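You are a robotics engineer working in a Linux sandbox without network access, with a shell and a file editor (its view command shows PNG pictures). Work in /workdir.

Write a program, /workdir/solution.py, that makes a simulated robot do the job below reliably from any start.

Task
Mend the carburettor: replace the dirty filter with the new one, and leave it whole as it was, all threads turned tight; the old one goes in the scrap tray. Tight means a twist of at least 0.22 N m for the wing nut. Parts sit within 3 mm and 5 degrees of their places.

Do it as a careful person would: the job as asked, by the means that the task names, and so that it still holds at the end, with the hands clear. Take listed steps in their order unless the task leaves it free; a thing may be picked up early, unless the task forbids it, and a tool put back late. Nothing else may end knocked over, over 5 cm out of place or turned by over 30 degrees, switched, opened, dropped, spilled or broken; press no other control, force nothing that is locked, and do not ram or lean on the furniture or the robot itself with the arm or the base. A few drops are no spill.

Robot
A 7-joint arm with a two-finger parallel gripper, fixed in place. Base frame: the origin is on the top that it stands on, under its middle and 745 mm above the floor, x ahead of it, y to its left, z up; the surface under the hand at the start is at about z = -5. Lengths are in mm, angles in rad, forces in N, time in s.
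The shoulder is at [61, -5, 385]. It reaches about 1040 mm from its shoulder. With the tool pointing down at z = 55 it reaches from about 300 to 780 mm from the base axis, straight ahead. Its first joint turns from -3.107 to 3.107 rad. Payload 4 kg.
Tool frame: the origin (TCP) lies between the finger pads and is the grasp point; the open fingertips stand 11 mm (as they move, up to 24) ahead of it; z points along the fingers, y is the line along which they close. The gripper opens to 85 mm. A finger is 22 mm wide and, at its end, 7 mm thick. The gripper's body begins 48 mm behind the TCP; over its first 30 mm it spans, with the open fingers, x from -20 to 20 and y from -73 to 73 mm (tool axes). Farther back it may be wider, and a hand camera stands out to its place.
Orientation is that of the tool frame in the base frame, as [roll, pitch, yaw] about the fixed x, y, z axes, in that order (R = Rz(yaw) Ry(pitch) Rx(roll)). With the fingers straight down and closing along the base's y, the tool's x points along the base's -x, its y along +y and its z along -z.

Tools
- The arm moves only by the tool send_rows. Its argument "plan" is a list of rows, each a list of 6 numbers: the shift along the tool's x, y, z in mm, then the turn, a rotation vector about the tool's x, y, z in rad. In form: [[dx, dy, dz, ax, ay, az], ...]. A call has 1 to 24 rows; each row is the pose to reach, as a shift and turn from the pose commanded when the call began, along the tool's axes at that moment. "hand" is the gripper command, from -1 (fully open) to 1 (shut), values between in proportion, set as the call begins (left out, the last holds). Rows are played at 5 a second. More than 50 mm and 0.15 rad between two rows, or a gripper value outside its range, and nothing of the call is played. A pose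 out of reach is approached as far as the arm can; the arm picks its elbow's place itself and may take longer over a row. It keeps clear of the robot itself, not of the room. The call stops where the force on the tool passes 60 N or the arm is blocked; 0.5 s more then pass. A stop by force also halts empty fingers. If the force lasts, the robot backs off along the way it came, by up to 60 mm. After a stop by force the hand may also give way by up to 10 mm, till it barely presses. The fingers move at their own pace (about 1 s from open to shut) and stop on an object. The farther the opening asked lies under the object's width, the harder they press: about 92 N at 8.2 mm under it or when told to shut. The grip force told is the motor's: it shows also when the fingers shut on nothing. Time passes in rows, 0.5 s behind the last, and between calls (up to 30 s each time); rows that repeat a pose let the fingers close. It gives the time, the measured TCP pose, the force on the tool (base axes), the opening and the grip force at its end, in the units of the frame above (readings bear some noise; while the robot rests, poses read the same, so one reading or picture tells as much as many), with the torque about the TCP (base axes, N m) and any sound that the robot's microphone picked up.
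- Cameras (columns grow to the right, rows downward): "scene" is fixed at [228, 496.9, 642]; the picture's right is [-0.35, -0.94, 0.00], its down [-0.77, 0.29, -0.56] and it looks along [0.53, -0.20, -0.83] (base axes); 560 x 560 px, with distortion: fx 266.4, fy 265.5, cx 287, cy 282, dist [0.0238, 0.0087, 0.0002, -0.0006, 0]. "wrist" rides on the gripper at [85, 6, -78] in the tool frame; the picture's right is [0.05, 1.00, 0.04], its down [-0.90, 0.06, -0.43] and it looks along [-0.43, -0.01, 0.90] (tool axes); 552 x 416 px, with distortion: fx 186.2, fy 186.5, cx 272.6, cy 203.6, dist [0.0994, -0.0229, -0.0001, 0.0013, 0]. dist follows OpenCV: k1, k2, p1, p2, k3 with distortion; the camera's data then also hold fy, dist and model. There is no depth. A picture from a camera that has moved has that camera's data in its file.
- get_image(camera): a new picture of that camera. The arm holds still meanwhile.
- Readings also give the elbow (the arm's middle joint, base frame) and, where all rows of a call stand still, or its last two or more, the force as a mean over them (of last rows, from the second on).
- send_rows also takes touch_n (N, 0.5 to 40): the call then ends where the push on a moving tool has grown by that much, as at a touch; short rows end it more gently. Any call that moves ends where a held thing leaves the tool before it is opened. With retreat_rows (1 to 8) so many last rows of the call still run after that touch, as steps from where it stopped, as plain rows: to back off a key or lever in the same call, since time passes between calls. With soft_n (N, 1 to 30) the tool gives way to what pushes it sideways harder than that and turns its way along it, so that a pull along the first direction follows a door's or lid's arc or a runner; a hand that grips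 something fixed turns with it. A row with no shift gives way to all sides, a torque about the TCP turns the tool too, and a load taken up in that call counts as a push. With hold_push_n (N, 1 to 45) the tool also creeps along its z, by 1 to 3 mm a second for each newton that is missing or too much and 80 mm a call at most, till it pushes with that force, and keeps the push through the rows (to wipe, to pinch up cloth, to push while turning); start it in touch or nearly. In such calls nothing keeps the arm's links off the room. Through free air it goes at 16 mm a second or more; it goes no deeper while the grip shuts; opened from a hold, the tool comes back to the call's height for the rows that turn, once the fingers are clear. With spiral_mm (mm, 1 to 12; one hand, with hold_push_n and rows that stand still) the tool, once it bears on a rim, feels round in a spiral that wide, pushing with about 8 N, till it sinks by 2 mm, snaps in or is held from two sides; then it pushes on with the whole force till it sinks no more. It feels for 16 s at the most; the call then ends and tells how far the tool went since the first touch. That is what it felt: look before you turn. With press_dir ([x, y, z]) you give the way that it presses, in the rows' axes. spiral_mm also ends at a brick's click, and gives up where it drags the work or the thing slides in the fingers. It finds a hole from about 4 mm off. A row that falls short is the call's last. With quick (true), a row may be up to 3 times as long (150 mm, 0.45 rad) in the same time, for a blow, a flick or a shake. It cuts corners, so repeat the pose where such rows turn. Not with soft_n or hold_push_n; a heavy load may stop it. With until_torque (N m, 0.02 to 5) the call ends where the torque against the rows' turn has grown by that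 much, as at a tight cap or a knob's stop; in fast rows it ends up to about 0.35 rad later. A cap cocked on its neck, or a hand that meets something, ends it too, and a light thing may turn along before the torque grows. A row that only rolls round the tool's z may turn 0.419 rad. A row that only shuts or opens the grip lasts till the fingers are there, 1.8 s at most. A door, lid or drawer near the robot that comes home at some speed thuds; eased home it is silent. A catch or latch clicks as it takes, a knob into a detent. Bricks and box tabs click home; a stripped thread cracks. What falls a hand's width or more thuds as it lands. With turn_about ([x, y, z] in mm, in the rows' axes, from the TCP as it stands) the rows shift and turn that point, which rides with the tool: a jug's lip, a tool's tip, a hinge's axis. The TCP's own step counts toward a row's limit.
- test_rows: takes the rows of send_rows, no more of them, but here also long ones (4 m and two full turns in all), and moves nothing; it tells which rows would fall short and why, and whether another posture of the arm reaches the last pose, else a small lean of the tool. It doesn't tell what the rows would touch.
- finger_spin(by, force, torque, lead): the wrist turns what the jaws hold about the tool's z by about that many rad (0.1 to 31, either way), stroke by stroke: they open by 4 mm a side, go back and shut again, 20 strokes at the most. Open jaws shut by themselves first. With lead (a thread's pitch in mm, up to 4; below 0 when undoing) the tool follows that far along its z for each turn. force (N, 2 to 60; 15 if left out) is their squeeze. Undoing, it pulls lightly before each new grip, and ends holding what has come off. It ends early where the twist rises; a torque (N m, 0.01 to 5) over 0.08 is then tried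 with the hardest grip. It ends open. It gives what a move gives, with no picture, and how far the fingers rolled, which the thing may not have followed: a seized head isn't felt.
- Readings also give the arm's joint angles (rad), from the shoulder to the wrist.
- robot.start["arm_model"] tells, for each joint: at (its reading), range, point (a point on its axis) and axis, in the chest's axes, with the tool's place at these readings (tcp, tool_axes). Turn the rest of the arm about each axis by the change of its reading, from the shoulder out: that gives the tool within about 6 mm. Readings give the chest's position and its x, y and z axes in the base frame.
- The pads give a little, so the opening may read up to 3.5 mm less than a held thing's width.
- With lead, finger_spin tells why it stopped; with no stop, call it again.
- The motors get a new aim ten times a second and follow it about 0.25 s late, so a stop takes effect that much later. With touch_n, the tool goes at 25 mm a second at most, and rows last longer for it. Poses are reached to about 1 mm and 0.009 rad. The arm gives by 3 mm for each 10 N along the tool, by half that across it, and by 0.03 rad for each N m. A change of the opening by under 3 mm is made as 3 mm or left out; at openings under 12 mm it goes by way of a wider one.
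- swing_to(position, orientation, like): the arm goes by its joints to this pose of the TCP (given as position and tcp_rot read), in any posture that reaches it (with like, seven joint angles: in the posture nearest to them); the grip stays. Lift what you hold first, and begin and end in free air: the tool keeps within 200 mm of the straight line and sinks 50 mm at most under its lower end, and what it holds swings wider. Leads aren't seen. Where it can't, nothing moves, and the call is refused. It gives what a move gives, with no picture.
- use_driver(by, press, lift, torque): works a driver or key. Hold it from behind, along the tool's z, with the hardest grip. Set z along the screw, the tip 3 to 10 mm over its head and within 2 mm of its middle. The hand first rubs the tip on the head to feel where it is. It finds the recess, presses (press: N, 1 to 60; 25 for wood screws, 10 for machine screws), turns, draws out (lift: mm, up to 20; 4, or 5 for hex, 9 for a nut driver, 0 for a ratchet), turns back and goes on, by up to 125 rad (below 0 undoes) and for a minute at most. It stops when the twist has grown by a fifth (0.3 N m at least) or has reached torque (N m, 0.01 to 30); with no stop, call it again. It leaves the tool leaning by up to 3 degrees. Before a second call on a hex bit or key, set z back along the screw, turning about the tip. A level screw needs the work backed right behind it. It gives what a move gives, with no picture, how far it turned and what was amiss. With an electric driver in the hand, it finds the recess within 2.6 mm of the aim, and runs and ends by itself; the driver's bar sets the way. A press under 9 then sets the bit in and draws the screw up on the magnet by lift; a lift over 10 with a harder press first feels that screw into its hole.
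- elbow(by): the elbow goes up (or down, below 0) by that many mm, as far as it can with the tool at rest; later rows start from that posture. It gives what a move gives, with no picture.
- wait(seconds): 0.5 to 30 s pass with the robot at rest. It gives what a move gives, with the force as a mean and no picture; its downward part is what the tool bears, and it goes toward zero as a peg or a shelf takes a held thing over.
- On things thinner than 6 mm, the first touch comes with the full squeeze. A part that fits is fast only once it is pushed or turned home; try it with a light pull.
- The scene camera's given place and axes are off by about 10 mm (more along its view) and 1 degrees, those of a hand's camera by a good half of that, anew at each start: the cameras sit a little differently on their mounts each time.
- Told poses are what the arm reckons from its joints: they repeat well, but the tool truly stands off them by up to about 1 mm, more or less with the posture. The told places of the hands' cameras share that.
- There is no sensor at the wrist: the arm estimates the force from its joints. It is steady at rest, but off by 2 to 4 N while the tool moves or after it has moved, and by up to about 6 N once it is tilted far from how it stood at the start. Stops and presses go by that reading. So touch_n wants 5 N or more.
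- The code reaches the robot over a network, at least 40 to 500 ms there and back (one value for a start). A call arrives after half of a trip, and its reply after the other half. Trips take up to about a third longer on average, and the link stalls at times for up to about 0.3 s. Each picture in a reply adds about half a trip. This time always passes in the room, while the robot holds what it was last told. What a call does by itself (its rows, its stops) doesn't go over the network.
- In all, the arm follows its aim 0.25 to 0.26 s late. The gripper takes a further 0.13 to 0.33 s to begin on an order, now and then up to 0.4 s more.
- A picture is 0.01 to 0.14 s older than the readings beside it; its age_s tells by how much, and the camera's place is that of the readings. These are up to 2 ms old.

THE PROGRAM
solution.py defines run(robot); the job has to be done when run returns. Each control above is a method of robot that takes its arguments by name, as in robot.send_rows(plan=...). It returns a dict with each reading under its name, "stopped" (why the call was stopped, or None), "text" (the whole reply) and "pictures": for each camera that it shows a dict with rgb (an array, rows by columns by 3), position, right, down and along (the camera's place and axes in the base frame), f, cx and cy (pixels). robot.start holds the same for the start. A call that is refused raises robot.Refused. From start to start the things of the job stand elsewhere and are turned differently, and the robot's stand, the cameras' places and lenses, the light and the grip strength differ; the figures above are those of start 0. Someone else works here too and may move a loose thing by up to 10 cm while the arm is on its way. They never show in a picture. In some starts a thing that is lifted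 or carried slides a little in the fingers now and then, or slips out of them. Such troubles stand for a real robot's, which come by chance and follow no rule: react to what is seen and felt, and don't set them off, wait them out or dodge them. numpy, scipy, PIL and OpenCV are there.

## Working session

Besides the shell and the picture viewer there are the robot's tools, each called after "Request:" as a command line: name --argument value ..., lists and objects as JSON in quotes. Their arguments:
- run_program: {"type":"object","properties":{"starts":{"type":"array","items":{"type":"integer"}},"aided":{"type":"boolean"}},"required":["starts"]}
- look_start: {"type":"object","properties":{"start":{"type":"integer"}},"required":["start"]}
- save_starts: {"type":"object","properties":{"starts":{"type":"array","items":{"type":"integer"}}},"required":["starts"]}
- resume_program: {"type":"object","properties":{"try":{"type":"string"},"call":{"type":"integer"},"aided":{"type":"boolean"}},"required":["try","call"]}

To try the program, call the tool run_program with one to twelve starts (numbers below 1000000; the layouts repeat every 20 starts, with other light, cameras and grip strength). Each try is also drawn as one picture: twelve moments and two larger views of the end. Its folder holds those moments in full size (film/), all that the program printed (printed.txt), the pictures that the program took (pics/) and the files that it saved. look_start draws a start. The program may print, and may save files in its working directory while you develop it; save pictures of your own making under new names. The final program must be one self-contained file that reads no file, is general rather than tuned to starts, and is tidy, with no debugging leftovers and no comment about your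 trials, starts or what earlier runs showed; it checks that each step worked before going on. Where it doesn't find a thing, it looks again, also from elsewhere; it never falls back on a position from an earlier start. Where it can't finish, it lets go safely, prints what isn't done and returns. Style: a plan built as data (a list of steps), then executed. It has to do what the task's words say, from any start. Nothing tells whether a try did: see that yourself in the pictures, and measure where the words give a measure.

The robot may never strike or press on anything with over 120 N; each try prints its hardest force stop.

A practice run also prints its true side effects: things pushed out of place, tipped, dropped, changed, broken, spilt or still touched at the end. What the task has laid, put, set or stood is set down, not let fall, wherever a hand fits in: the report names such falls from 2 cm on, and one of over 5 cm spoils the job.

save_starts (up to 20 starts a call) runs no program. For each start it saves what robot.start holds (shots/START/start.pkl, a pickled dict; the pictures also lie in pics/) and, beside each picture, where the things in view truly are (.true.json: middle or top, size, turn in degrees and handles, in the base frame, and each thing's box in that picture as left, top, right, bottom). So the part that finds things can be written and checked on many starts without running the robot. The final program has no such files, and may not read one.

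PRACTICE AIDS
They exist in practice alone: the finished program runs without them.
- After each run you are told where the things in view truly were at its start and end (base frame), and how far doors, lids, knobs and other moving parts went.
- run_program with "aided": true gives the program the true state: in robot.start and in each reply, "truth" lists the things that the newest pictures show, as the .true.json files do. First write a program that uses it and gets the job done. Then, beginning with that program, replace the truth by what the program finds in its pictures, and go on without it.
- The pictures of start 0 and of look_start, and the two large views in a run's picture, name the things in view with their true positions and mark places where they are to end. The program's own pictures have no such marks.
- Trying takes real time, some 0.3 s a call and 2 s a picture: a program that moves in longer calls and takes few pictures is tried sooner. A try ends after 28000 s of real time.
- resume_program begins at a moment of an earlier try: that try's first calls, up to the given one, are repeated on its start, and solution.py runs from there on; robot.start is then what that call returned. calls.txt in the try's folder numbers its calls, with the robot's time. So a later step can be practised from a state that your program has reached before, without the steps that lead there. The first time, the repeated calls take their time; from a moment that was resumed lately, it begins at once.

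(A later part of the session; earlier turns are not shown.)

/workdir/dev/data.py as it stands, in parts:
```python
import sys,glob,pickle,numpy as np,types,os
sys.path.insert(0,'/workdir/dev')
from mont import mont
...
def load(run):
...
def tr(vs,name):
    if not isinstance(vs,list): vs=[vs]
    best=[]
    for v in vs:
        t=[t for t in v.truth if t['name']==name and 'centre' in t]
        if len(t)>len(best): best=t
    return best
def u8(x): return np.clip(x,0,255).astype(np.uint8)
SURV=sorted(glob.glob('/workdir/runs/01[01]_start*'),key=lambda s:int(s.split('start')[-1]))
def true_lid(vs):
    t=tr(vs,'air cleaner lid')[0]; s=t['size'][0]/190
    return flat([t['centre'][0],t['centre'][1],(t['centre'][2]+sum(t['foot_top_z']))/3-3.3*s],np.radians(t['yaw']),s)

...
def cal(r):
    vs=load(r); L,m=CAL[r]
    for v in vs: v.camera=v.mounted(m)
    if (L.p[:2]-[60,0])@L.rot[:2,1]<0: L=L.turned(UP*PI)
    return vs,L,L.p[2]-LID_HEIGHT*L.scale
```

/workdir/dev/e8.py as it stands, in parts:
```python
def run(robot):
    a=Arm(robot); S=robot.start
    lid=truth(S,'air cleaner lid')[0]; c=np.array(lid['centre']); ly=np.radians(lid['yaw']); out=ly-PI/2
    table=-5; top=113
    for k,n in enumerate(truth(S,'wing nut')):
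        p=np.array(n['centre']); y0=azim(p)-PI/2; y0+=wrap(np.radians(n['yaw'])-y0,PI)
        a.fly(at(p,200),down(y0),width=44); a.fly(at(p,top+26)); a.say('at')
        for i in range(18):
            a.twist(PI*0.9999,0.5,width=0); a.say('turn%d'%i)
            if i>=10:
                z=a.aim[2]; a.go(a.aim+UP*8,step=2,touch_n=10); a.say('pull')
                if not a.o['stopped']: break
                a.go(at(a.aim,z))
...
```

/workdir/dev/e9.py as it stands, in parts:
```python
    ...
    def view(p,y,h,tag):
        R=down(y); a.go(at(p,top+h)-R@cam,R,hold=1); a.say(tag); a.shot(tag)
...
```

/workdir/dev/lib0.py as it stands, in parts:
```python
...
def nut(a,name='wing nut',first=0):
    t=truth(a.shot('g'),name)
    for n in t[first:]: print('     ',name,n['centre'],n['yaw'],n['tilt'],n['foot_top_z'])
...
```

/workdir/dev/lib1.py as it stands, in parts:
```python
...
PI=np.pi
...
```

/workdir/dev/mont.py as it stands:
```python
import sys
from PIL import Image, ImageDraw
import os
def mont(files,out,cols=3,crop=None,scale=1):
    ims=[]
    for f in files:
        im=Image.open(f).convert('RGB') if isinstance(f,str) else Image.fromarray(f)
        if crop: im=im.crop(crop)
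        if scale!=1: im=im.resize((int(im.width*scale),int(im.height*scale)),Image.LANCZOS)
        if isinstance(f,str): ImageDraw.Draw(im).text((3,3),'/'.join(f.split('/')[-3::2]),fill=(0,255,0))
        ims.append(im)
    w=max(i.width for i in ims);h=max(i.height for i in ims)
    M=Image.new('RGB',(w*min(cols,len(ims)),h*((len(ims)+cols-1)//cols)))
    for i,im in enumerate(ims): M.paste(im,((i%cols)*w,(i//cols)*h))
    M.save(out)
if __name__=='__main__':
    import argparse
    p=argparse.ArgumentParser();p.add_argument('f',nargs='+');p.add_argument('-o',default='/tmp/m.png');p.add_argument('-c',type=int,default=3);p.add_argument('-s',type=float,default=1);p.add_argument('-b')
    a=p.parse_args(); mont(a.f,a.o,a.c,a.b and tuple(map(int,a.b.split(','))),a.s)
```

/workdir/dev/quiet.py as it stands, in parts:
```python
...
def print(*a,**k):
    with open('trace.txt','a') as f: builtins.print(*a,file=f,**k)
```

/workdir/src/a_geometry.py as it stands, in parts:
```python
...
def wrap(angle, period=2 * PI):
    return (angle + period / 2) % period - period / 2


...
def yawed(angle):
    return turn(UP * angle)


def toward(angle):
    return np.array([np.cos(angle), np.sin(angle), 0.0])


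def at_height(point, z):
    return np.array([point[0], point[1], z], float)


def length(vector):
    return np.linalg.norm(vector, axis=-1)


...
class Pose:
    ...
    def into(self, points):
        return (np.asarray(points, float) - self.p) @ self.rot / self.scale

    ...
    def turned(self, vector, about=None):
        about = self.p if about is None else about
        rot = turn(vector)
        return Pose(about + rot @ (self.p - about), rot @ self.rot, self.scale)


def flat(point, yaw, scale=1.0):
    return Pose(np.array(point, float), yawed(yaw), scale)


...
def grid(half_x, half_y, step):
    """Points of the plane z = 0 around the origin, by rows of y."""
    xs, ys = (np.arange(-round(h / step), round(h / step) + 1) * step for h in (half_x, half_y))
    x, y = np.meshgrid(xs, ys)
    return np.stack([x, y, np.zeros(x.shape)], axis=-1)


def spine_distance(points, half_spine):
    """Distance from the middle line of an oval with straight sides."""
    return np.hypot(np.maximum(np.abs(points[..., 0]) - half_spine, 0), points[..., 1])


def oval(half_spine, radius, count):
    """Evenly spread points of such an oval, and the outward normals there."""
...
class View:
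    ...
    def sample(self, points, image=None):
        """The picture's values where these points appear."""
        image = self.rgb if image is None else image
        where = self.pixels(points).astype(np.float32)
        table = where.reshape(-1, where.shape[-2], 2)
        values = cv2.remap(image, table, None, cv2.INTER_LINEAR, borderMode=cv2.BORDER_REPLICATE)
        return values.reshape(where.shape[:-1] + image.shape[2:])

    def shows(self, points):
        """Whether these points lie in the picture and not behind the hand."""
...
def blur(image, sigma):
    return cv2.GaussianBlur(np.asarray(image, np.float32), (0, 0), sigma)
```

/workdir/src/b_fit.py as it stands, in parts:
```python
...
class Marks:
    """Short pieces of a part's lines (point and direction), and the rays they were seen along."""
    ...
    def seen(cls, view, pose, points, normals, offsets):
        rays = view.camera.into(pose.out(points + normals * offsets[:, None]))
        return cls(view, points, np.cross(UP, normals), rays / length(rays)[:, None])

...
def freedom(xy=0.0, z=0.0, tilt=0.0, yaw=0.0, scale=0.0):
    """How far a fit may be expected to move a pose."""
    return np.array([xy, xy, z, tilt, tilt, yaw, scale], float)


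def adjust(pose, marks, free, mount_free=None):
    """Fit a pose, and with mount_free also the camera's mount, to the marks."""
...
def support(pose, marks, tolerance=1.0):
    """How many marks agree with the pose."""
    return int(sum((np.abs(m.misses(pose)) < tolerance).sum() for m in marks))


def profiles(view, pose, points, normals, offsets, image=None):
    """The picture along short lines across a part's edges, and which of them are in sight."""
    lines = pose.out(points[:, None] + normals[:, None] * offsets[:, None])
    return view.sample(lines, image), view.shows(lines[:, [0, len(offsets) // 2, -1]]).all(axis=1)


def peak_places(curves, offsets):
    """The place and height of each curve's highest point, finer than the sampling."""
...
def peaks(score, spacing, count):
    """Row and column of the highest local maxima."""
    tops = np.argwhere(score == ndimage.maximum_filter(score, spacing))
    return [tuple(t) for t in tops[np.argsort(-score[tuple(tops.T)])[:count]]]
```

View /tmp/m.png

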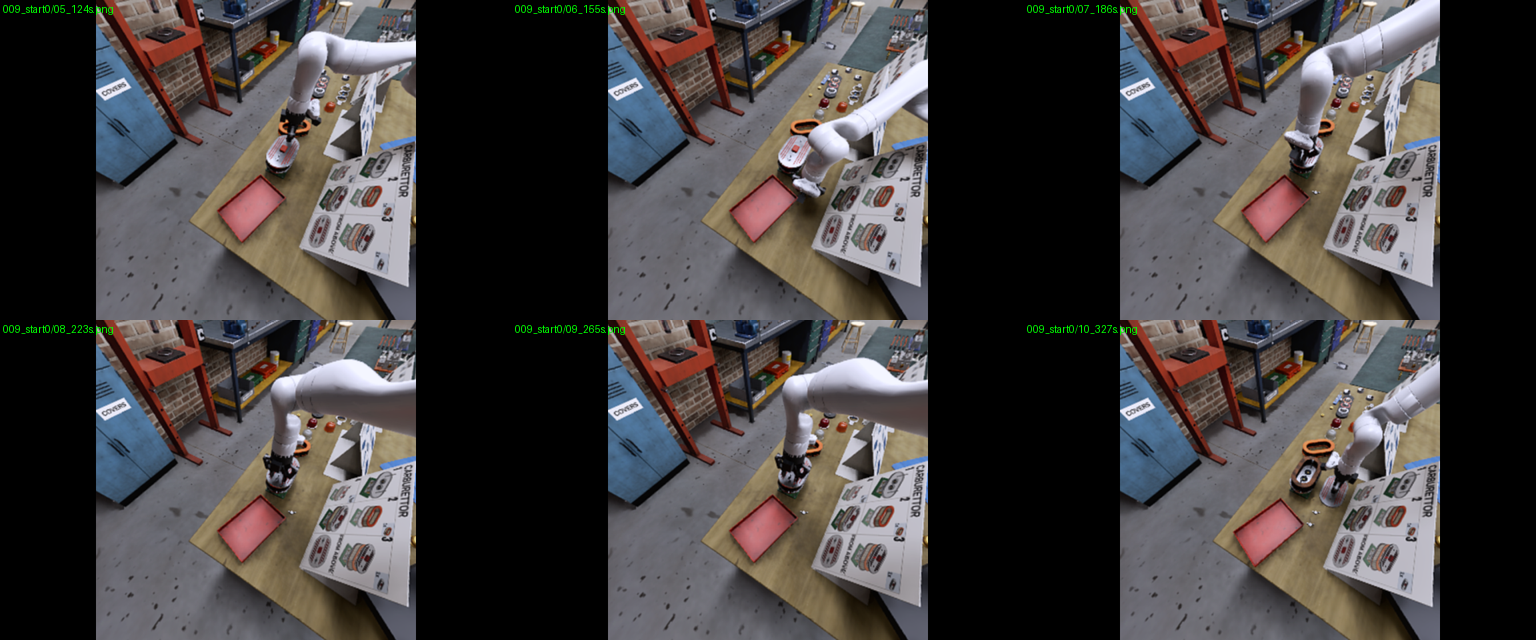

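```bash
cd /workdir && cat > src/d_nut.py <<'E'
# ---------------------------------------------------------------------------------- wing nuts
# A nut's origin is the middle of the top of its hub, with x along its wings.

NUT_HUB_HEIGHT, NUT_HUB_RADIUS, NUT_WING_RISE, NUT_REACH = 10.0, 6.5, 7.0, 16.0
NUT_STEP = 0.25


def bore_score(grey, step):
    """How much each place looks like a dark bore within a bright ring."""
    rises = []
    for angle in np.arange(16) * PI / 8:
        inner, outer = (cv2.warpAffine(grey, np.c_[np.eye(2), toward(angle)[:2] * radius / step],
                                       grey.shape[::-1], borderMode=cv2.BORDER_REPLICATE)
                        for radius in (2.3, 4.1))
        rises.append(outer - inner)
    rises = np.sort(rises, axis=0)
    return (rises[:6].mean(axis=0) + rises.mean(axis=0)) / 2


def find_bore(view, guess, reach):
    """The nut's pose, moved within its plane onto the bore; gives (score, pose)."""
    patch = grid(reach + 5, reach + 5, NUT_STEP)
    grey = np.log(view.sample(guess.out(patch))[..., 2] + 20)
    score = blur(bore_score(grey, NUT_STEP), 1.0) * (length(patch) <= reach)
    cell = np.unravel_index(score.argmax(), score.shape)
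    return score[cell], replace(guess, p=guess.out(patch[cell]))


def find_wings(view, nut):
    """The nut's pose, turned onto its wings, from a picture taken above it."""
    angles = np.arange(0, 2 * PI, PI / 90)
    strip = grid(4, 3.5, 0.5) + [11, 0, 0]
    strip[..., 2] = np.interp(strip[..., 0], [6, 12], [0, NUT_WING_RISE - 2])
    points = nut.out(np.array([strip @ yawed(angle).T for angle in angles]))
    slopes = np.abs(np.diff(np.log(view.sample(points) + 20), axis=1)).mean(axis=-1)
    flanks = np.sqrt(np.minimum(slopes[:, 1:6].sum(axis=1), slopes[:, 8:13].sum(axis=1)))
    single = flanks.mean(axis=1)
    paired = ndimage.gaussian_filter1d(np.sqrt(single[:90] * single[90:]), 1.5, mode="wrap")
    return paired.max() - np.median(paired), nut.turned(nut.rot[:, 2] * angles[paired.argmax()])


E
cat > src/e_ring.py <<'E'
# ---------------------------------------------------------------------------------- filters
# A filter's origin is the middle of its top face, with x along its length.

RING_SPINE, RING_OUTER, RING_INNER, RING_HEIGHT = 38.5, 51.5, 31.5, 43.0
RING_MIDDLE = (RING_OUTER + RING_INNER) / 2


def edge_field(image, floor):
    """The direction of an image's edges as two channels, fading out where they are weak."""
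    dy, dx = np.gradient(np.atleast_3d(blur(image, 0.8)), axis=(0, 1))
    doubled = np.dstack([(dx * dx - dy * dy).sum(axis=-1), (2 * dx * dy).sum(axis=-1)])
    return (doubled / (length(doubled) + floor ** 2)[..., None]).astype(np.float32)


def match_rings(view, guess, reach, turns, count):
    """The best matches of a filter's outline near a guess."""
    step = 2.5
    points = guess.out(grid(reach + 100, reach + 100, step))
    edges = edge_field(view.sample(points), 8.0) * view.shows(points)[..., None]
    scores = []
    for angle in turns:
        off_middle = spine_distance(grid(100, 100, step) @ yawed(angle), RING_SPINE) - RING_MIDDLE
        band = np.clip((RING_OUTER - RING_MIDDLE - np.abs(off_middle)) / step + 0.5, 0, 1)
        scores.append(cv2.matchTemplate(edges, edge_field(band, 0.3), cv2.TM_CCORR))
    scores, middle = np.array(scores), (len(scores[0]) - 1) / 2
    return [replace(guess.turned(guess.rot[:, 2] * turns[scores[:, row, column].argmax()]),
                    p=guess.out([(column - middle) * step, (row - middle) * step, 0]))
            for row, column in peaks(scores.max(axis=0), 5, count)]


def ring_marks(view, pose, reach):
    """Measure the edges of a filter's top face close to where the pose puts them."""
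    outer, outward = oval(RING_SPINE, RING_OUTER, 60)
    inner, inward = oval(RING_SPINE, RING_INNER, 40)
    points, normals = np.r_[outer, inner], np.r_[outward, -inward]
    offsets = np.arange(-9.0, reach + 1.1, 0.5)
    colours, in_sight = profiles(view, pose, points, normals, offsets)
    unlike = length(colours - np.median(colours[:, :8], axis=1, keepdims=True))
    rises = ndimage.gaussian_filter1d(unlike, 1.5, axis=1, order=1, mode="nearest")
    near = offsets >= -reach
    shifts, steepness = peak_places(rises[:, near], offsets[near])
    good = in_sight & (steepness > 2)
    return Marks.seen(view, pose, points[good], normals[good], shifts[good])


def fit_ring(views, pose, free):
    """Refine a filter's pose; gives it and the share of its outline that agrees, per picture."""
    for reach in (7, 4, 2.5):
        marks = [ring_marks(view, pose, reach) for view in views]
        pose, _ = adjust(pose, marks, free)
    return pose, support(pose, marks, 1.3) / (100 * len(views))


def ring_colour(view, pose):
    """The colour of a filter's top face."""
    return np.median(view.sample(pose.out(oval(RING_SPINE, RING_MIDDLE, 60)[0])), axis=0)


E
cat > /tmp/n.py <<'E'
import sys,time; sys.path.insert(0,'/workdir/dev')
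from data import *
for r in SURV:
    vs,L,T=cal(r); print(r[-7:],end=' ')
    for i,j in ((5,6),(8,7)):
        v=vs[i]; sg=np.sign(L.into(v.camera.p)[0])
        g=replace(L,p=L.out([sg*STUD_OFFSET,0,10]))
        s,n=find_bore(v,g,4); s2,n2=find_bore(vs[j],g,4)
        w,n=find_wings(v,n)
        t=min(tr(vs,'wing nut'),key=lambda t:length(t['centre']-n.p))
        print('| %.2f %.2f'%(s,s2),g.into(n.p)[:2],(n2.p-n.p)[:2],(n.p-t['centre'])[:2],'w %.2f %.0f'%(w,np.degrees(wrap(n.yaw-np.radians(t['yaw']),PI))),end=' ')
    print()
for r in SURV:
    vs,L,T=cal(r); v=vs[1]; t0=time.time()
    g=flat(at_height(v.camera.p,T+43*L.scale),0,L.scale)
    c=[fit_ring([v],p,freedom(10,2,0,0.1)) for p in match_rings(v,g,300,np.arange(30)*PI/30,4)]
    t=tr(vs,'new filter')[0]
    p,s=max(c,key=lambda c:c[1])
    p2,_=fit_ring(vs[1:3]+vs[4:5],p,freedom(10,10,0,0.1,0.03))
    print(r[-7:],[c[1] for c in c],(p.p-t['centre'])[:2],'%.1f'%np.degrees(wrap(p.yaw-np.radians(t['yaw']),PI)),'dz %.1f %.1f s %.3f'%(p.p[2]-t['foot_top_z'][1],p2.p[2]-t['foot_top_z'][1],p2.scale/L.scale),ring_colour(v,p),'%.1fs'%(time.time()-t0),'T %.1f'%(T-t['foot_top_z'][0]))
E
python3 /tmp/n.py
```

```text
_start1 | 0.63 0.68 [ 0.25 -0.  ] [0.23 0.5 ] [0.01 0.01] w 0.58 0 | 0.51 0.62 [-0.    0.25] [0.49 0.02] [-0.02  0.25] w 0.43 0 
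_start2 | 0.50 0.49 [-0.25  0.25] [0. 0.] [0.38 0.74] w 0.42 -1 | 0.34 0.40 [0.25 0.25] [0.54 0.15] [0.17 0.57] w 0.25 -0 
_start4 | 0.79 0.82 [ 0.   -0.25] [0.27 0.23] [0.19 0.09] w 0.63 -0 | 0.73 0.76 [0. 0.] [ 0.74 -0.06] [0.47 0.6 ] w 0.44 1 
_start5 | 0.61 0.70 [-0.25 -0.  ] [ 0.77 -0.02] [ 0.24 -0.64] w 0.58 -1 | 0.50 0.59 [0. 0.] [ 0.51 -0.27] [-0.2  -1.16] w 0.38 -1 
_start6 | 0.52 0.58 [ 0.25 -0.25] [ 0.91 -0.21] [-0.96 -0.12] w 0.46 1 | 0.32 0.51 [-0.25  0.25] [ 0.35 -0.74] [0.03 0.29] w 0.38 -0 
_start7 | 0.39 0.56 [-0.   -0.25] [0.96 0.34] [-0.81 -0.9 ] w 0.53 0 | 0.35 0.49 [-0.25  0.  ] [ 0.76 -0.17] [-0.69 -0.37] w 0.36 0 
_start8 | 0.85 0.95 [0.25 0.25] [0.23 0.27] [ 0.16 -0.19] w 0.54 1 | 0.53 0.84 [-0.25 -0.  ] [ 0.55 -0.46] [0.35 0.85] w 0.54 -1 
_start9 | 0.77 0.77 [0.5 1. ] [-0.29  0.74] [ 1.09 -1.51] w 0.48 1 | 0.51 0.57 [-0.25 -0.75] [0. 0.] [ 0.26 -0.99] w 0.36 1 
start10 | 0.50 0.59 [0. 0.] [0.76 0.28] [ 0.29 -0.23] w 0.52 -0 | 0.44 0.54 [0. 0.] [0.51 0.02] [-0.03 -0.18] w 0.34 -1 
start11 | 0.42 0.55 [ 0.5 -0. ] [0.68 0.85] [-0.12 -0.26] w 0.50 0 | 0.39 0.51 [0. 0.] [0.23 0.28] [0.02 0.73] w 0.45 0 
start12 | 0.35 0.29 [0. 0.] [0.49 0.29] [-0.31  0.22] w 0.42 0 | 0.25 0.29 [0.25 0.  ] [0.76 0.06] [ 0.44 -0.19] w 0.28 0 
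start13 | 0.60 0.53 [0. 0.] [0.25 0.02] [-0.07  0.33] w 0.62 -0 | 0.49 0.47 [0.   0.25] [ 0.28 -0.23] [-0.35  0.7 ] w 0.41 -1 
start14 | 0.39 0.49 [ 0.5 -0.5] [0.69 0.81] [-0.02 -0.34] w 0.44 -0 | 0.41 0.40 [-0.25 -0.  ] [ 0.77 -0.19] [ 0.98 -0.05] w 0.43 -0 
start15 | 0.95 0.91 [0. 0.] [0.51 0.04] [-0.04  0.36] w 0.59 0 | 0.75 0.95 [0. 0.] [1.02 0.07] [ 0.25 -0.37] w 0.57 0 
start16 | 0.59 0.91 [0. 0.] [0.16 0.87] [-0.14  1.17] w 0.52 -0 | 0.60 0.74 [0. 0.] [0.17 0.17] [-0.15  0.77] w 0.49 -0 
start17 | 0.49 0.40 [ 0.25 -0.  ] [0.24 0.26] [-0.06 -0.09] w 0.42 0 | 0.35 0.41 [ 0.25 -0.  ] [ 0.77 -0.22] [-0.32 -0.44] w 0.34 -1 
start18 | 0.51 0.43 [0.25 0.25] [0.5  0.51] [ 0.16 -0.87] w 0.51 0 | 0.39 0.42 [-0.5   0.25] [ 0.51 -0.75] [-0.35  0.19] w 0.34 0 
start19 | 0.61 0.51 [ 0.25 -0.  ] [0.67 0.57] [ 0.45 -0.42] w 0.43 1 | 0.54 0.49 [-0.25  0.  ] [ 0.79 -0.4 ] [0.52 0.31] w 0.33 1 
_start1 [1.0, 0.69, 0.7, 0.77] [0.18 0.3 ] 0.0 dz -4.7 -2.0 s 0.994 [203.9  131.83  94.03] 0.4s T -0.1
_start2 [1.0, 0.72, 0.69, 0.48] [0.13 0.37] 0.6 dz -3.7 -3.2 s 1.001 [220.63 171.99 110.02] 0.4s T 0.4
_start4 [0.69, 0.56, 0.53, 0.45] [1.19 0.61] -0.3 dz -1.5 -0.8 s 0.997 [242.88 149.81  63.49] 0.4s T 0.6
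_start5 [1.0, 0.84, 0.72, 0.58] [-0.45 -0.82] -0.5 dz -3.5 -1.9 s 0.998 [223.29 139.93  78.02] 0.4s T 1.0
_start6 [1.0, 0.87, 0.64, 0.81] [0.11 0.4 ] 0.3 dz -3.7 -1.8 s 0.997 [254.92 183.36 123.41] 0.3s T 0.3
_start7 [1.0, 0.75, 0.69, 0.65] [ 0.01 -0.08] -0.2 dz -4.6 -1.9 s 0.996 [242.   169.44 111.67] 0.3s T 0.1
_start8 [1.0, 0.81, 0.74, 0.61] [0.5  0.82] -0.6 dz -3.9 -2.3 s 0.998 [242.19 154.38  85.34] 0.4s T 0.5
_start9 [1.0, 0.66, 0.72, 0.64] [-0.24 -1.89] 0.6 dz -2.7 -2.2 s 1.004 [254.93 203.5  120.99] 0.4s T 0.6
start10 [1.0, 0.62, 0.75, 0.65] [-0.04 -0.52] -0.1 dz -2.6 -2.7 s 1.001 [192.77 146.89  83.32] 0.4s T 1.1
start11 [1.0, 0.65, 0.64, 0.58] [-0.19  0.52] 0.4 dz -2.3 -3.5 s 1.005 [254.42 163.94 106.6 ] 0.3s T 1.0
start12 [1.0, 0.75, 0.53, 0.56] [0.92 0.19] 0.1 dz -4.1 -2.0 s 0.998 [230.86 145.6   83.21] 0.4s T 0.4
start13 [1.0, 0.85, 0.77, 0.7] [-0.31  0.1 ] -0.7 dz -3.7 -2.2 s 0.999 [253.09 177.96 103.1 ] 0.3s T 0.2
start14 [1.0, 0.76, 0.73, 0.5] [1.01 0.34] -0.1 dz -3.0 -2.6 s 1.002 [229.35 139.19  65.31] 0.4s T 1.1
start15 [1.0, 0.74, 0.77, 0.69] [-0.11 -0.18] -0.1 dz -4.0 -3.1 s 1.000 [240.11 138.1   78.89] 0.4s T -0.3
start16 [0.89, 0.68, 0.61, 0.66] [1.23 1.05] -0.1 dz -4.1 -2.1 s 0.998 [255.   192.81 118.18] 0.4s T 0.9
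start17 [1.0, 0.8, 0.7, 0.66] [-0.25  0.18] -0.5 dz -1.5 -0.7 s 0.997 [255.   194.31 118.22] 0.4s T 0.7
start18 [1.0, 0.62, 0.61, 0.62] [ 0.31 -0.33] 0.0 dz -2.6 -3.4 s 1.005 [254.04 169.7   96.79] 0.3s T 1.2
start19 [0.95, 0.84, 0.83, 0.63] [0.96 1.07] 0.7 dz -2.7 -2.1 s 1.000 [243.99 179.88 102.45] 0.3s T 1.0
```

```bash
cd /workdir && sed -i 's/^LID_HEIGHT = .*/LID_HEIGHT = 118.9/' src/c_lid.py && sed -i 's/38.5, 51.5, 31.5, 43.0/38.5, 51.5, 31.5, 41.0/' src/e_ring.py && python3 - <<'E'
import sys; sys.path.insert(0,'/workdir/dev')
from data import *
ims=[]
for r in SURV:
    vs,L,T=cal(r)
    F=flat(at_height(L.p,T),L.yaw)
    P=F.out(grid(520,300,2.5))[::-1]
    acc=np.zeros(P.shape); W=np.zeros(P.shape[:2])+1e-9
    for v in vs[1:4]:
        w=v.shows(P)*np.exp(-length((P-v.camera.p)[...,:2])/15); acc+=v.sample(P)*w[...,None]*1e9; W+=w*1e9
    im=np.log(blur(acc/W[...,None],1)+3)
    warm=im[...,0]-im[...,2]; mag=im[...,0]+im[...,2]-2*im[...,1]
    near=length(P-F.p)<300
    w0,m0=np.median(warm[near]),np.median(mag[near]); g=np.percentile(warm[W>1e-8],12)
    print(r[-7:],'%.2f %.2f grey %.2f'%(w0,m0,g),end='; ')
    o=cv2.applyColorMap(u8((warm-g)/(w0-g)*128+20),cv2.COLORMAP_TURBO)[...,::-1].copy()
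    o[mag-m0>0.12]=255
    cv2.putText(o,r.split('start')[-1],(5,20),0,0.7,(0,255,0),2)
    ims.append(o)
mont(ims,'/tmp/m.png',4)
E
```

```text
_start1 0.26 0.01 grey 0.06; _start2 0.22 -0.14 grey -0.08; _start4 0.40 -0.19 grey -0.09; _start5 0.19 0.04 grey -0.07; _start6 0.23 -0.00 grey -0.02; _start7 0.34 -0.05 grey 0.03; _start8 0.57 -0.00 grey 0.12; _start9 0.41 -0.07 grey 0.15; start10 0.20 -0.23 grey -0.03; start11 0.30 0.01 grey -0.02; start12 0.41 -0.12 grey -0.01; start13 0.27 -0.11 grey -0.02; start14 0.46 -0.15 grey 0.20; start15 0.45 0.17 grey 0.10; start16 0.37 -0.05 grey -0.02; start17 0.31 -0.02 grey 0.11; start18 0.50 -0.08 grey 0.13; start19 0.23 -0.17 grey -0.03; 
```

View /tmp/m.png

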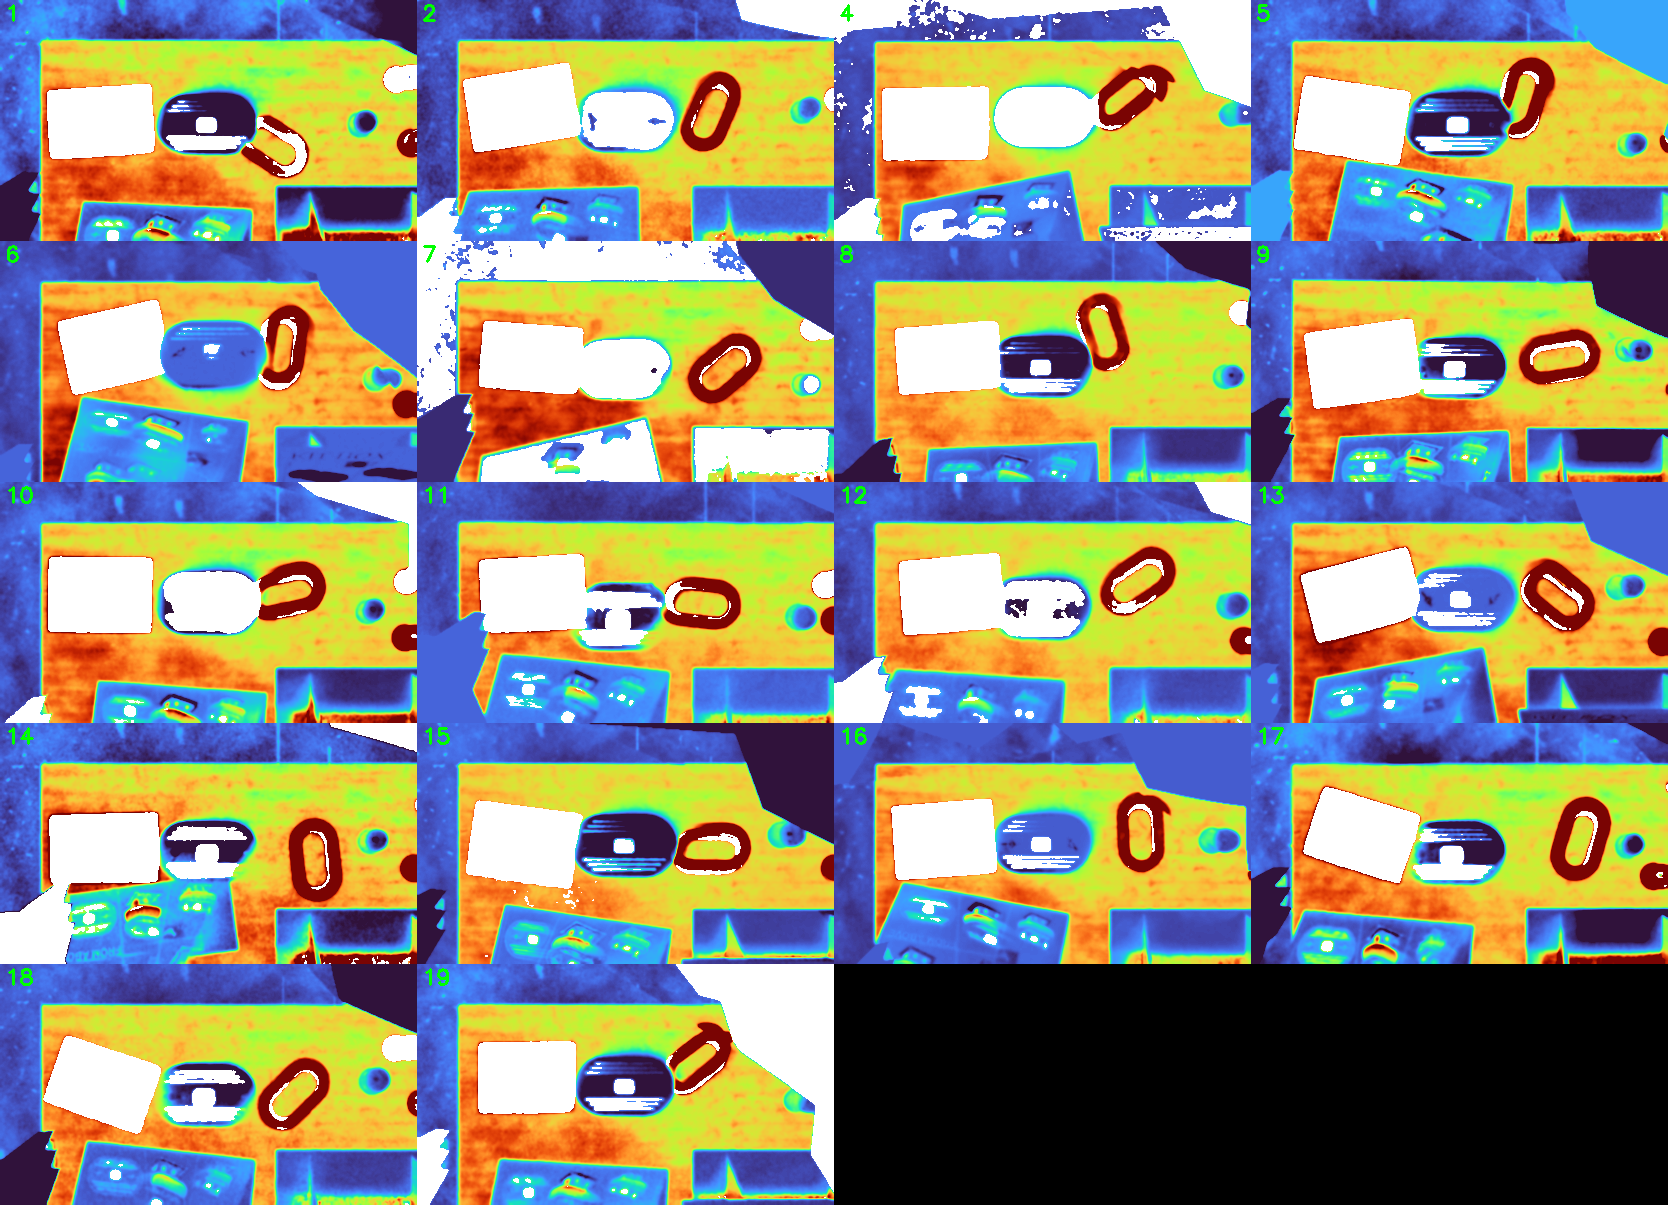

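```bash
cd /workdir && cat runs/*/printed.txt runs/*/trace.txt 2>/dev/null | grep -oiE "(stopped|out of reach|fell short|sound|heard|left the)[^#]{0,260}" | sed 's/[0-9.]\+/N/g' | sort | uniq -c | sort -rn | head -20; grep -A1 "## sv" runs/010_start10/trace.txt | cut -c1-200; tail -2 runs/010_start10/trace.txt; grep -E "turn(0|1|2|5|12|13) |pull|down|knob|lift" runs/009_start0/printed.txt | cut -c1-220; head -20 runs/009_start0/calls.txt
```

```text
     21 stopped in row N: the force on the tool changed by as much as was asked; the commanded pose now lies on the r
      6 stopped in row N: the force on the tool changed by as much as was asked; the commanded pose now lies on the ro
      3 stopped in row N: the held thing left the tool; the commanded pose is now the measured one
      3 stopped in row N: the force on the tool changed by as much as was asked; the commanded pose now lies on the row's line, as far along as the tool got
      2 stopped in row N: the torque grew by the amount asked; the commanded pose is now the measured one
      1 stopped', 'text', 'time', 'position', 'tcp_rot', 'ft_force', 'moment', 'width', 'grip_force', 'joint angles', 'elbow', 'chest position', 'chest axes', 'truth', 'pictures', 'arm_model'])
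      1 stopped', 'text', 'time', 'position', 'tcp_rot', 'ft_force', 'moment', 'width', 'grip_force', 'joint angles', 'elbow', "joints allow a turn about the tool's z of", 'chest position', 'chest axes', 'truth', 'pictures']) dict_keys([])
      1 stopped', 'text', 'taken', 'truth', 'pictures']) taken
      1 out of reach, approached as far as the arm can: row N (row N: joint N at its end (N is at the shoulder); short
## turn0 t 8.3 p [616.3 207.7 139.1] e [-0.7  0.7 -0.4] yaw -121.7 F [-0.1, 4.5, 0.4] Mz -0.13 w 13.7 g 91.6 q7 3.056 out of reach, approached as far as the arm can: row 3 (row 3: joint 7 at its end (1 is at the shoulder
## turn1 t 18.7 p [616.9 208.  139. ] e [-0.1  1.  -1. ] yaw -121.5 F [1.2, 3.4, 0.0] Mz 0.0 w 13.7 g 91.5 q7 3.067
## turn2 t 28.2 p [616.8 207.9 139.9] e [-0.2  0.9 -0.6] yaw -121.9 F [-0.4, 3.6, 0.7] Mz -0.1 w 13.7 g 91.4 q7 3.063
## turn5 t 55.7 p [616.7 207.8 141.2] e [-0.3  0.8 -0.8] yaw -121.9 F [-2.2, 6.1, 1.0] Mz -0.19 w 13.7 g 91.3 q7 3.063
## pull t 102.4 p [616.4 207.7 143.4] e [-0.6  0.7  0. ] yaw -121.4 F [-4.3, 2.9, 1.1] Mz -0.1 w 13.3 g 91.7 q7 3.06 stopped in row 4: the force on the tool changed by as much as was asked; the commanded pose now lies on
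## pull t 113.7 p [616.6 207.8 145.4] e [-0.4  0.8  0. ] yaw -121.6 F [-3.8, 3.8, 1.3] Mz -0.16 w 13.3 g 92.5 q7 3.065 stopped in row 4: the force on the tool changed by as much as was asked; the commanded pose now lies 
## turn12 t 123.7 p [616.5 207.4 145.3] e [-0.5  0.4 -0.2] yaw -121.8 F [-0.6, 5.3, 0.3] Mz -0.16 w 13.3 g 91.5 q7 3.065
## pull t 125.2 p [616.4 207.4 145.3] e [-0.6  0.4  0. ] yaw -121.6 F [-1.0, 3.1, 0.1] Mz -0.22 w 13.3 g 91.4 q7 3.067 stopped in row 4: the force on the tool changed by as much as was asked; the commanded pose now lies 
## turn13 t 135.0 p [616.7 207.2 147.2] e [-0.3  0.2  1.2] yaw -121.8 F [0.0, 5.0, 1.1] Mz -0.12 w 13.0 g 91.9 q7 3.065
## pull t 136.4 p [616.4 205.7 153.7] e [-0.6 -1.3 -0.3] yaw -121.9 F [-0.2, 0.0, 0.2] Mz -0.04 w 13.0 g 91.8 q7 3.058
## down t 151.7 p [424.7 265.4  19.8] e [-0.3  0.8  0. ] yaw 40.0 F [0.0, -0.4, 2.8] Mz 0.0 w 13.0 g 91.8 q7 -1.052 stopped in row 10: the force on the tool changed by as much as was asked; the commanded pose now lies on
## turn0 t 178.2 p [541.4 295.7 139.4] e [-0.6  0.7 -0.1] yaw 130.2 F [-0.5, 2.4, 0.8] Mz 0.0 w 13.7 g 91.5 q7 0.941 stops so far: 1, the hardest at 62 N
## turn1 t 186.3 p [541.7 295.6 140.1] e [-0.3  0.6  0.1] yaw 129.9 F [-2.5, 0.6, 0.8] Mz -0.14 w 13.7 g 91.2 q7 1.154 stops so far: 1, the hardest at 62 N
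## turn2 t 194.5 p [541.8 295.4 140.4] e [-0.2  0.4 -0.1] yaw 130.0 F [0.2, 0.2, 1.1] Mz 0.11 w 13.7 g 92.0 q7 1.115 stops so far: 1, the hardest at 62 N
## turn5 t 218.8 p [541.8 295.3 141.8] e [-0.2  0.3 -0.2] yaw 130.2 F [-2.1, 1.6, 1.8] Mz -0.09 w 13.7 g 91.7 q7 1.166 stops so far: 1, the hardest at 62 N
## pull t 260.6 p [541.7 295.7 144.2] e [-0.3  0.7  0. ] yaw 129.7 F [-0.4, -0.9, 1.2] Mz -0.07 w 13.3 g 91.7 q7 1.117 stops so far: 1, the hardest at 62 N stopped in row 4: the force on the tool changed by as much as wa
## pull t 270.7 p [541.8 295.4 144.6] e [-0.2  0.4  0. ] yaw 130.4 F [-0.5, -0.5, -0.8] Mz -0.04 w 13.3 g 92.4 q7 1.145 stops so far: 1, the hardest at 62 N stopped in row 4: the force on the tool changed by as much as w
## turn12 t 279.6 p [541.8 295.5 145.2] e [-0.2  0.5 -0.3] yaw 130.2 F [-2.1, -1.2, 0.0] Mz -0.09 w 13.3 g 91.4 q7 1.108 stops so far: 1, the hardest at 62 N
## pull t 281.0 p [541.8 295.4 145.1] e [-0.2  0.4  0. ] yaw 129.9 F [-0.5, -1.6, 0.0] Mz -0.08 w 13.3 g 91.6 q7 1.107 stops so far: 1, the hardest at 62 N stopped in row 4: the force on the tool changed by as much as wa
## turn13 t 289.6 p [542.1 295.2 146.7] e [0.1 0.2 0.7] yaw 129.9 F [-2.9, -1.5, 1.0] Mz -0.11 w 13.3 g 91.7 q7 1.119 stops so far: 1, the hardest at 62 N
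## pull t 291.0 p [542.4 294.6 154.2] e [ 0.4 -0.4  0.2] yaw 129.9 F [-0.6, -0.8, 0.3] Mz 0.03 w 13.3 g 91.8 q7 1.124 stops so far: 1, the hardest at 62 N
## down t 299.0 p [386.3 311.2  20.4] e [-0.2  0.7  0. ] yaw 40.0 F [-0.2, -0.9, 1.5] Mz -0.09 w 13.0 g 91.9 q7 -0.696 stops so far: 1, the hardest at 62 N stopped in row 10: the force on the tool changed by as much as w
## knob t 316.4 p [580.3 250.5 138.6] e [ 0.3 -0.5 -0.4] yaw 39.9 F [1.0, -0.5, 1.2] Mz 0.04 w 34.9 g 91.9 q7 -0.215 stops so far: 1, the hardest at 62 N
## lift t 318.3 p [580.2 250.7 162.8] e [ 0.2 -0.3 -0.2] yaw 40.0 F [1.5, -1.4, -0.1] Mz -0.14 w 34.9 g 91.8 q7 -0.195 stops so far: 1, the hardest at 62 N
## lid down t 327.0 p [498.8 131.   28.9] e [0.3 0.6 0. ] yaw 40.0 F [-0.5, -0.6, -1.9] Mz -0.04 w 34.9 g 91.9 q7 -0.375 stops so far: 1, the hardest at 62 N stopped in row 13: the force on the tool changed by as much as
## lift t 368.2 p [612.2 278.8 133.4] e [0. 0. 0.] yaw 39.8 F [-0.6, -0.7, 3.2] Mz 0.05 w 13.3 g 0.1 q7 -0.155 stops so far: 1, the hardest at 62 N stopped in row 9: the held thing left the tool; the commanded pose is no
1 1.8 s send_rows
2 2.8 s send_rows
3 8.3 s send_rows
4 13.5 s send_rows
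5 18.7 s send_rows
6 23.2 s send_rows
7 28.2 s send_rows
8 33.3 s send_rows
9 37.7 s send_rows
10 42.5 s send_rows
11 47.0 s send_rows
12 51.5 s send_rows
13 55.7 s send_rows
14 60.2 s send_rows
15 64.4 s send_rows
16 69.2 s send_rows
17 73.4 s send_rows
18 78.6 s send_rows
19 82.8 s send_rows
20 87.3 s send_rowsgrep: runs/010_start10/trace.txt: No such file or directory
tail: cannot open 'runs/010_start10/trace.txt' for reading: No such file or directory
```

```bash
cd /workdir && grep -h "left the tool" runs/*/printed.txt | cut -c1-200; grep -h "joints allow" runs/*/printed.txt | cut -c1-200 | head -3; python3 - <<'E'
import sys; sys.path.insert(0,'/workdir/dev')
from data import *
for r in SURV:
    vs=load(r)
    print(r[-7:],np.array(vs[0].st['joint angles']),np.array(vs[11].st['joint angles']),'elbow',[int(v.st['elbow'][2]) for v in vs], [k for k in vs[0].st if 'allow' in k])
print(vs[11].st['text']); print(vs[11].st['stopped'])
E
```

```text
## touch t 375.3 p [544.4 295.5 148.4] yaw 129.9 tilt [0. 0.] F [0.3, -1.0, 1.0] M [0.1, -0.06, -0.11] w 25.2 g 0.0 q7 1.035 stopped in row 7: the held thing left the tool; the commanded pose is now t
131.2 0.12 w0.0 | 129.3 0.15 w0.0 | 127.2 0.06 w0.0 | 125.5 0.02 w0.0 | ## end t 517.2 p [552.2 281.8 139.5] yaw 125.5 tilt [ 1.9 -0.9] F [0.8, -2.3, -0.4] M [0.22, -0.01, 0.02] w 0.0 g 72.1 q7 0.826 
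## lift t 368.2 p [612.2 278.8 133.4] e [0. 0. 0.] yaw 39.8 F [-0.6, -0.7, 3.2] Mz 0.05 w 13.3 g 0.1 q7 -0.155 stops so far: 1, the hardest at 62 N stopped in row 9: the held thing left the tool; the 
## above | time: 1.8 ; position: [580.8, 251.1, 329.8] ; tcp_rot: [-3.14, 0.002, -2.44] ; ft_force: [-0.1, 0.2, 1.2] ; moment: [-0.17, -0.04, -0.04] ; width: 85.3 ; grip_force: 0.0 ; joint angles: [0.
dict_keys(['stopped', 'text', 'time', 'position', 'tcp_rot', 'ft_force', 'moment', 'width', 'grip_force', 'joint angles', 'elbow', "joints allow a turn about the tool's z of", 'chest position', 'chest
## b | time: 3.1 ; position: [580.0, 251.5, 229.9] ; tcp_rot: [-3.138, 0.0, -2.441] ; ft_force: [-1.0, -1.3, 1.0] ; moment: [0.17, -0.23, -0.02] ; width: 85.3 ; grip_force: 0.2 ; joint angles: [0.105,
_start1 [-0.23  0.45  0.12  1.48 -0.07  1.02  0.05] [-0.37  0.88  0.08  1.35 -0.08  0.92  0.5 ] elbow [762, 762, 763, 763, 716, 652, 686, 668, 659, 626, 586, 651] ["joints allow a turn about the tool's z of"]
_start2 [-0.02  0.45  0.09  1.48 -0.05  1.02  0.05] [ 0.35  0.94 -0.06  1.23  0.05  0.98  0.32] elbow [763, 763, 763, 761, 698, 628, 664, 654, 650, 625, 603, 634] ["joints allow a turn about the tool's z of"]
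_start4 [-1.42  0.48 -0.37  1.47  0.21  1.03 -0.17] [-0.65  1.07 -0.47  1.03  0.45  1.13  0.14] elbow [758, 756, 752, 747, 646, 563, 609, 608, 622, 610, 541, 589] ["joints allow a turn about the tool's z of"]
_start5 [-1.24  0.48 -0.34  1.47  0.2   1.02 -0.15] [-0.75  0.95 -0.48  1.28  0.46  1.02  0.18] elbow [758, 758, 754, 750, 687, 595, 646, 650, 666, 657, 570, 630, 684] ["joints allow a turn about the tool's z of"]
_start6 [-1.77  0.47 -0.25  1.47  0.15  1.02 -0.12] [-1.34  1.11 -0.27  0.82  0.26  1.24  0.33] elbow [760, 761, 758, 755, 632, 552, 604, 589, 601, 575, 529, 572, 597] ["joints allow a turn about the tool's z of"]
_start7 [-0.45  0.56 -0.74  1.46  0.46  1.08 -0.36] [-0.67  0.92 -0.61  1.48  0.6   0.93 -0.03] elbow [742, 750, 746, 742, 700, 599, 655, 664, 683, 677, 567, 641] ["joints allow a turn about the tool's z of"]
_start8 [ 0.03  0.46 -0.2   1.47  0.11  1.02 -0.08] [-0.18  0.86 -0.05  1.37  0.04  0.92  0.21] elbow [762, 764, 763, 760, 720, 651, 685, 681, 669, 641, 623, 660] ["joints allow a turn about the tool's z of"]
_start9 [-0.05  0.45  0.06  1.48 -0.03  1.02  0.03] [-0.29  0.82  0.08  1.48 -0.07  0.85  0.45] elbow [763, 762, 762, 763, 731, 672, 698, 685, 672, 648, 602, 671] ["joints allow a turn about the tool's z of"]
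start10 [ 2.69 -0.52  2.46  1.5   0.39  1.05 -0.27] [ 2.45 -1.15  2.12  1.24  0.96  1.25 -0.29] elbow [752, 756, 753, 748, 680, 590, 635, 636, 629, 614, 501, 561] ["joints allow a turn about the tool's z of"]
start11 [ 0.72  0.46  0.34  1.49 -0.2   1.02  0.16] [-0.01  0.75  0.51  1.72 -0.48  0.8   0.85] elbow [761, 747, 752, 757, 748, 708, 719, 693, 671, 632, 569, 690] ["joints allow a turn about the tool's z of"]
start12 [-0.67  0.46 -0.12  1.48  0.07  1.01 -0.05] [-0.32  0.85 -0.2   1.45  0.2   0.87  0.13] elbow [762, 763, 761, 757, 722, 650, 684, 681, 677, 659, 618, 663] ["joints allow a turn about the tool's z of"]
start13 [-0.32  0.52 -0.58  1.46  0.35  1.05 -0.27] [-0.53  1.02 -0.41  1.11  0.4   1.09  0.21] elbow [752, 757, 756, 752, 668, 581, 633, 628, 635, 618, 558, 608] ["joints allow a turn about the tool's z of"]
start14 [ 0.26  0.46 -0.13  1.48  0.07  1.01 -0.05] [-0.23  0.81  0.05  1.51 -0.05  0.82  0.38] elbow [763, 762, 762, 763, 732, 670, 699, 690, 683, 656, 606, 675] ["joints allow a turn about the tool's z of"]
start15 [-1.16  0.48 -0.39  1.47  0.23  1.03 -0.18] [-0.7   0.97 -0.49  1.25  0.46  1.04  0.23] elbow [758, 758, 754, 750, 686, 595, 650, 647, 662, 652, 569, 626] ["joints allow a turn about the tool's z of"]
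start16 [ 0.88  0.46  0.32  1.49 -0.18  1.02  0.15] [ 0.77  0.95  0.33  1.24 -0.32  1.    0.41] elbow [762, 757, 761, 761, 696, 645, 665, 646, 621, 587, 621, 629] ["joints allow a turn about the tool's z of"]
start17 [ 0.32  0.46 -0.11  1.47  0.06  1.02 -0.04] [-0.33  0.78  0.12  1.57 -0.12  0.8   0.55] elbow [762, 761, 762, 762, 742, 691, 713, 694, 685, 655, 608, 685] ["joints allow a turn about the tool's z of"]
start18 [-1.03  0.48 -0.33  1.46  0.19  1.03 -0.15] [-0.59  0.83 -0.43  1.55  0.42  0.85  0.01] elbow [759, 758, 754, 750, 727, 639, 686, 690, 696, 684, 604, 669] ["joints allow a turn about the tool's z of"]
start19 [-0.88  0.48 -0.32  1.47  0.19  1.02 -0.15] [-0.59  0.96 -0.38  1.26  0.37  0.99  0.27] elbow [759, 761, 758, 755, 686, 603, 651, 644, 657, 645, 578, 629] ["joints allow a turn about the tool's z of"]
time: 44.8
position: [602.2, -232.6, 148.4]
tcp_rot: [3.14, 0.002, 0.107]
ft_force: [-0.3, -1.2, 1.6]
moment: [0.09, -0.05, -0.01]
width: 14.4
grip_force: 0.1
joint angles: [-0.592, 0.958, -0.375, 1.262, 0.368, 0.99, 0.267]
elbow: [340.9, -195.9, 629.1]
joints allow a turn about the tool's z of: [4.189, -3.142]
chest position: [0.1, 0.0, 384.9]
chest axes: [[1.0, 0.0, 0.0], [0.0, 1.0, 0.0], [0.0, 0.0, 1.0]]
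stopped in row 11: the force on the tool changed by as much as was asked; the commanded pose now lies on the row's line, as far along as the tool got
stopped in row 11: the force on the tool changed by as much as was asked; the commanded pose now lies on the row's line, as far along as the tool got
```

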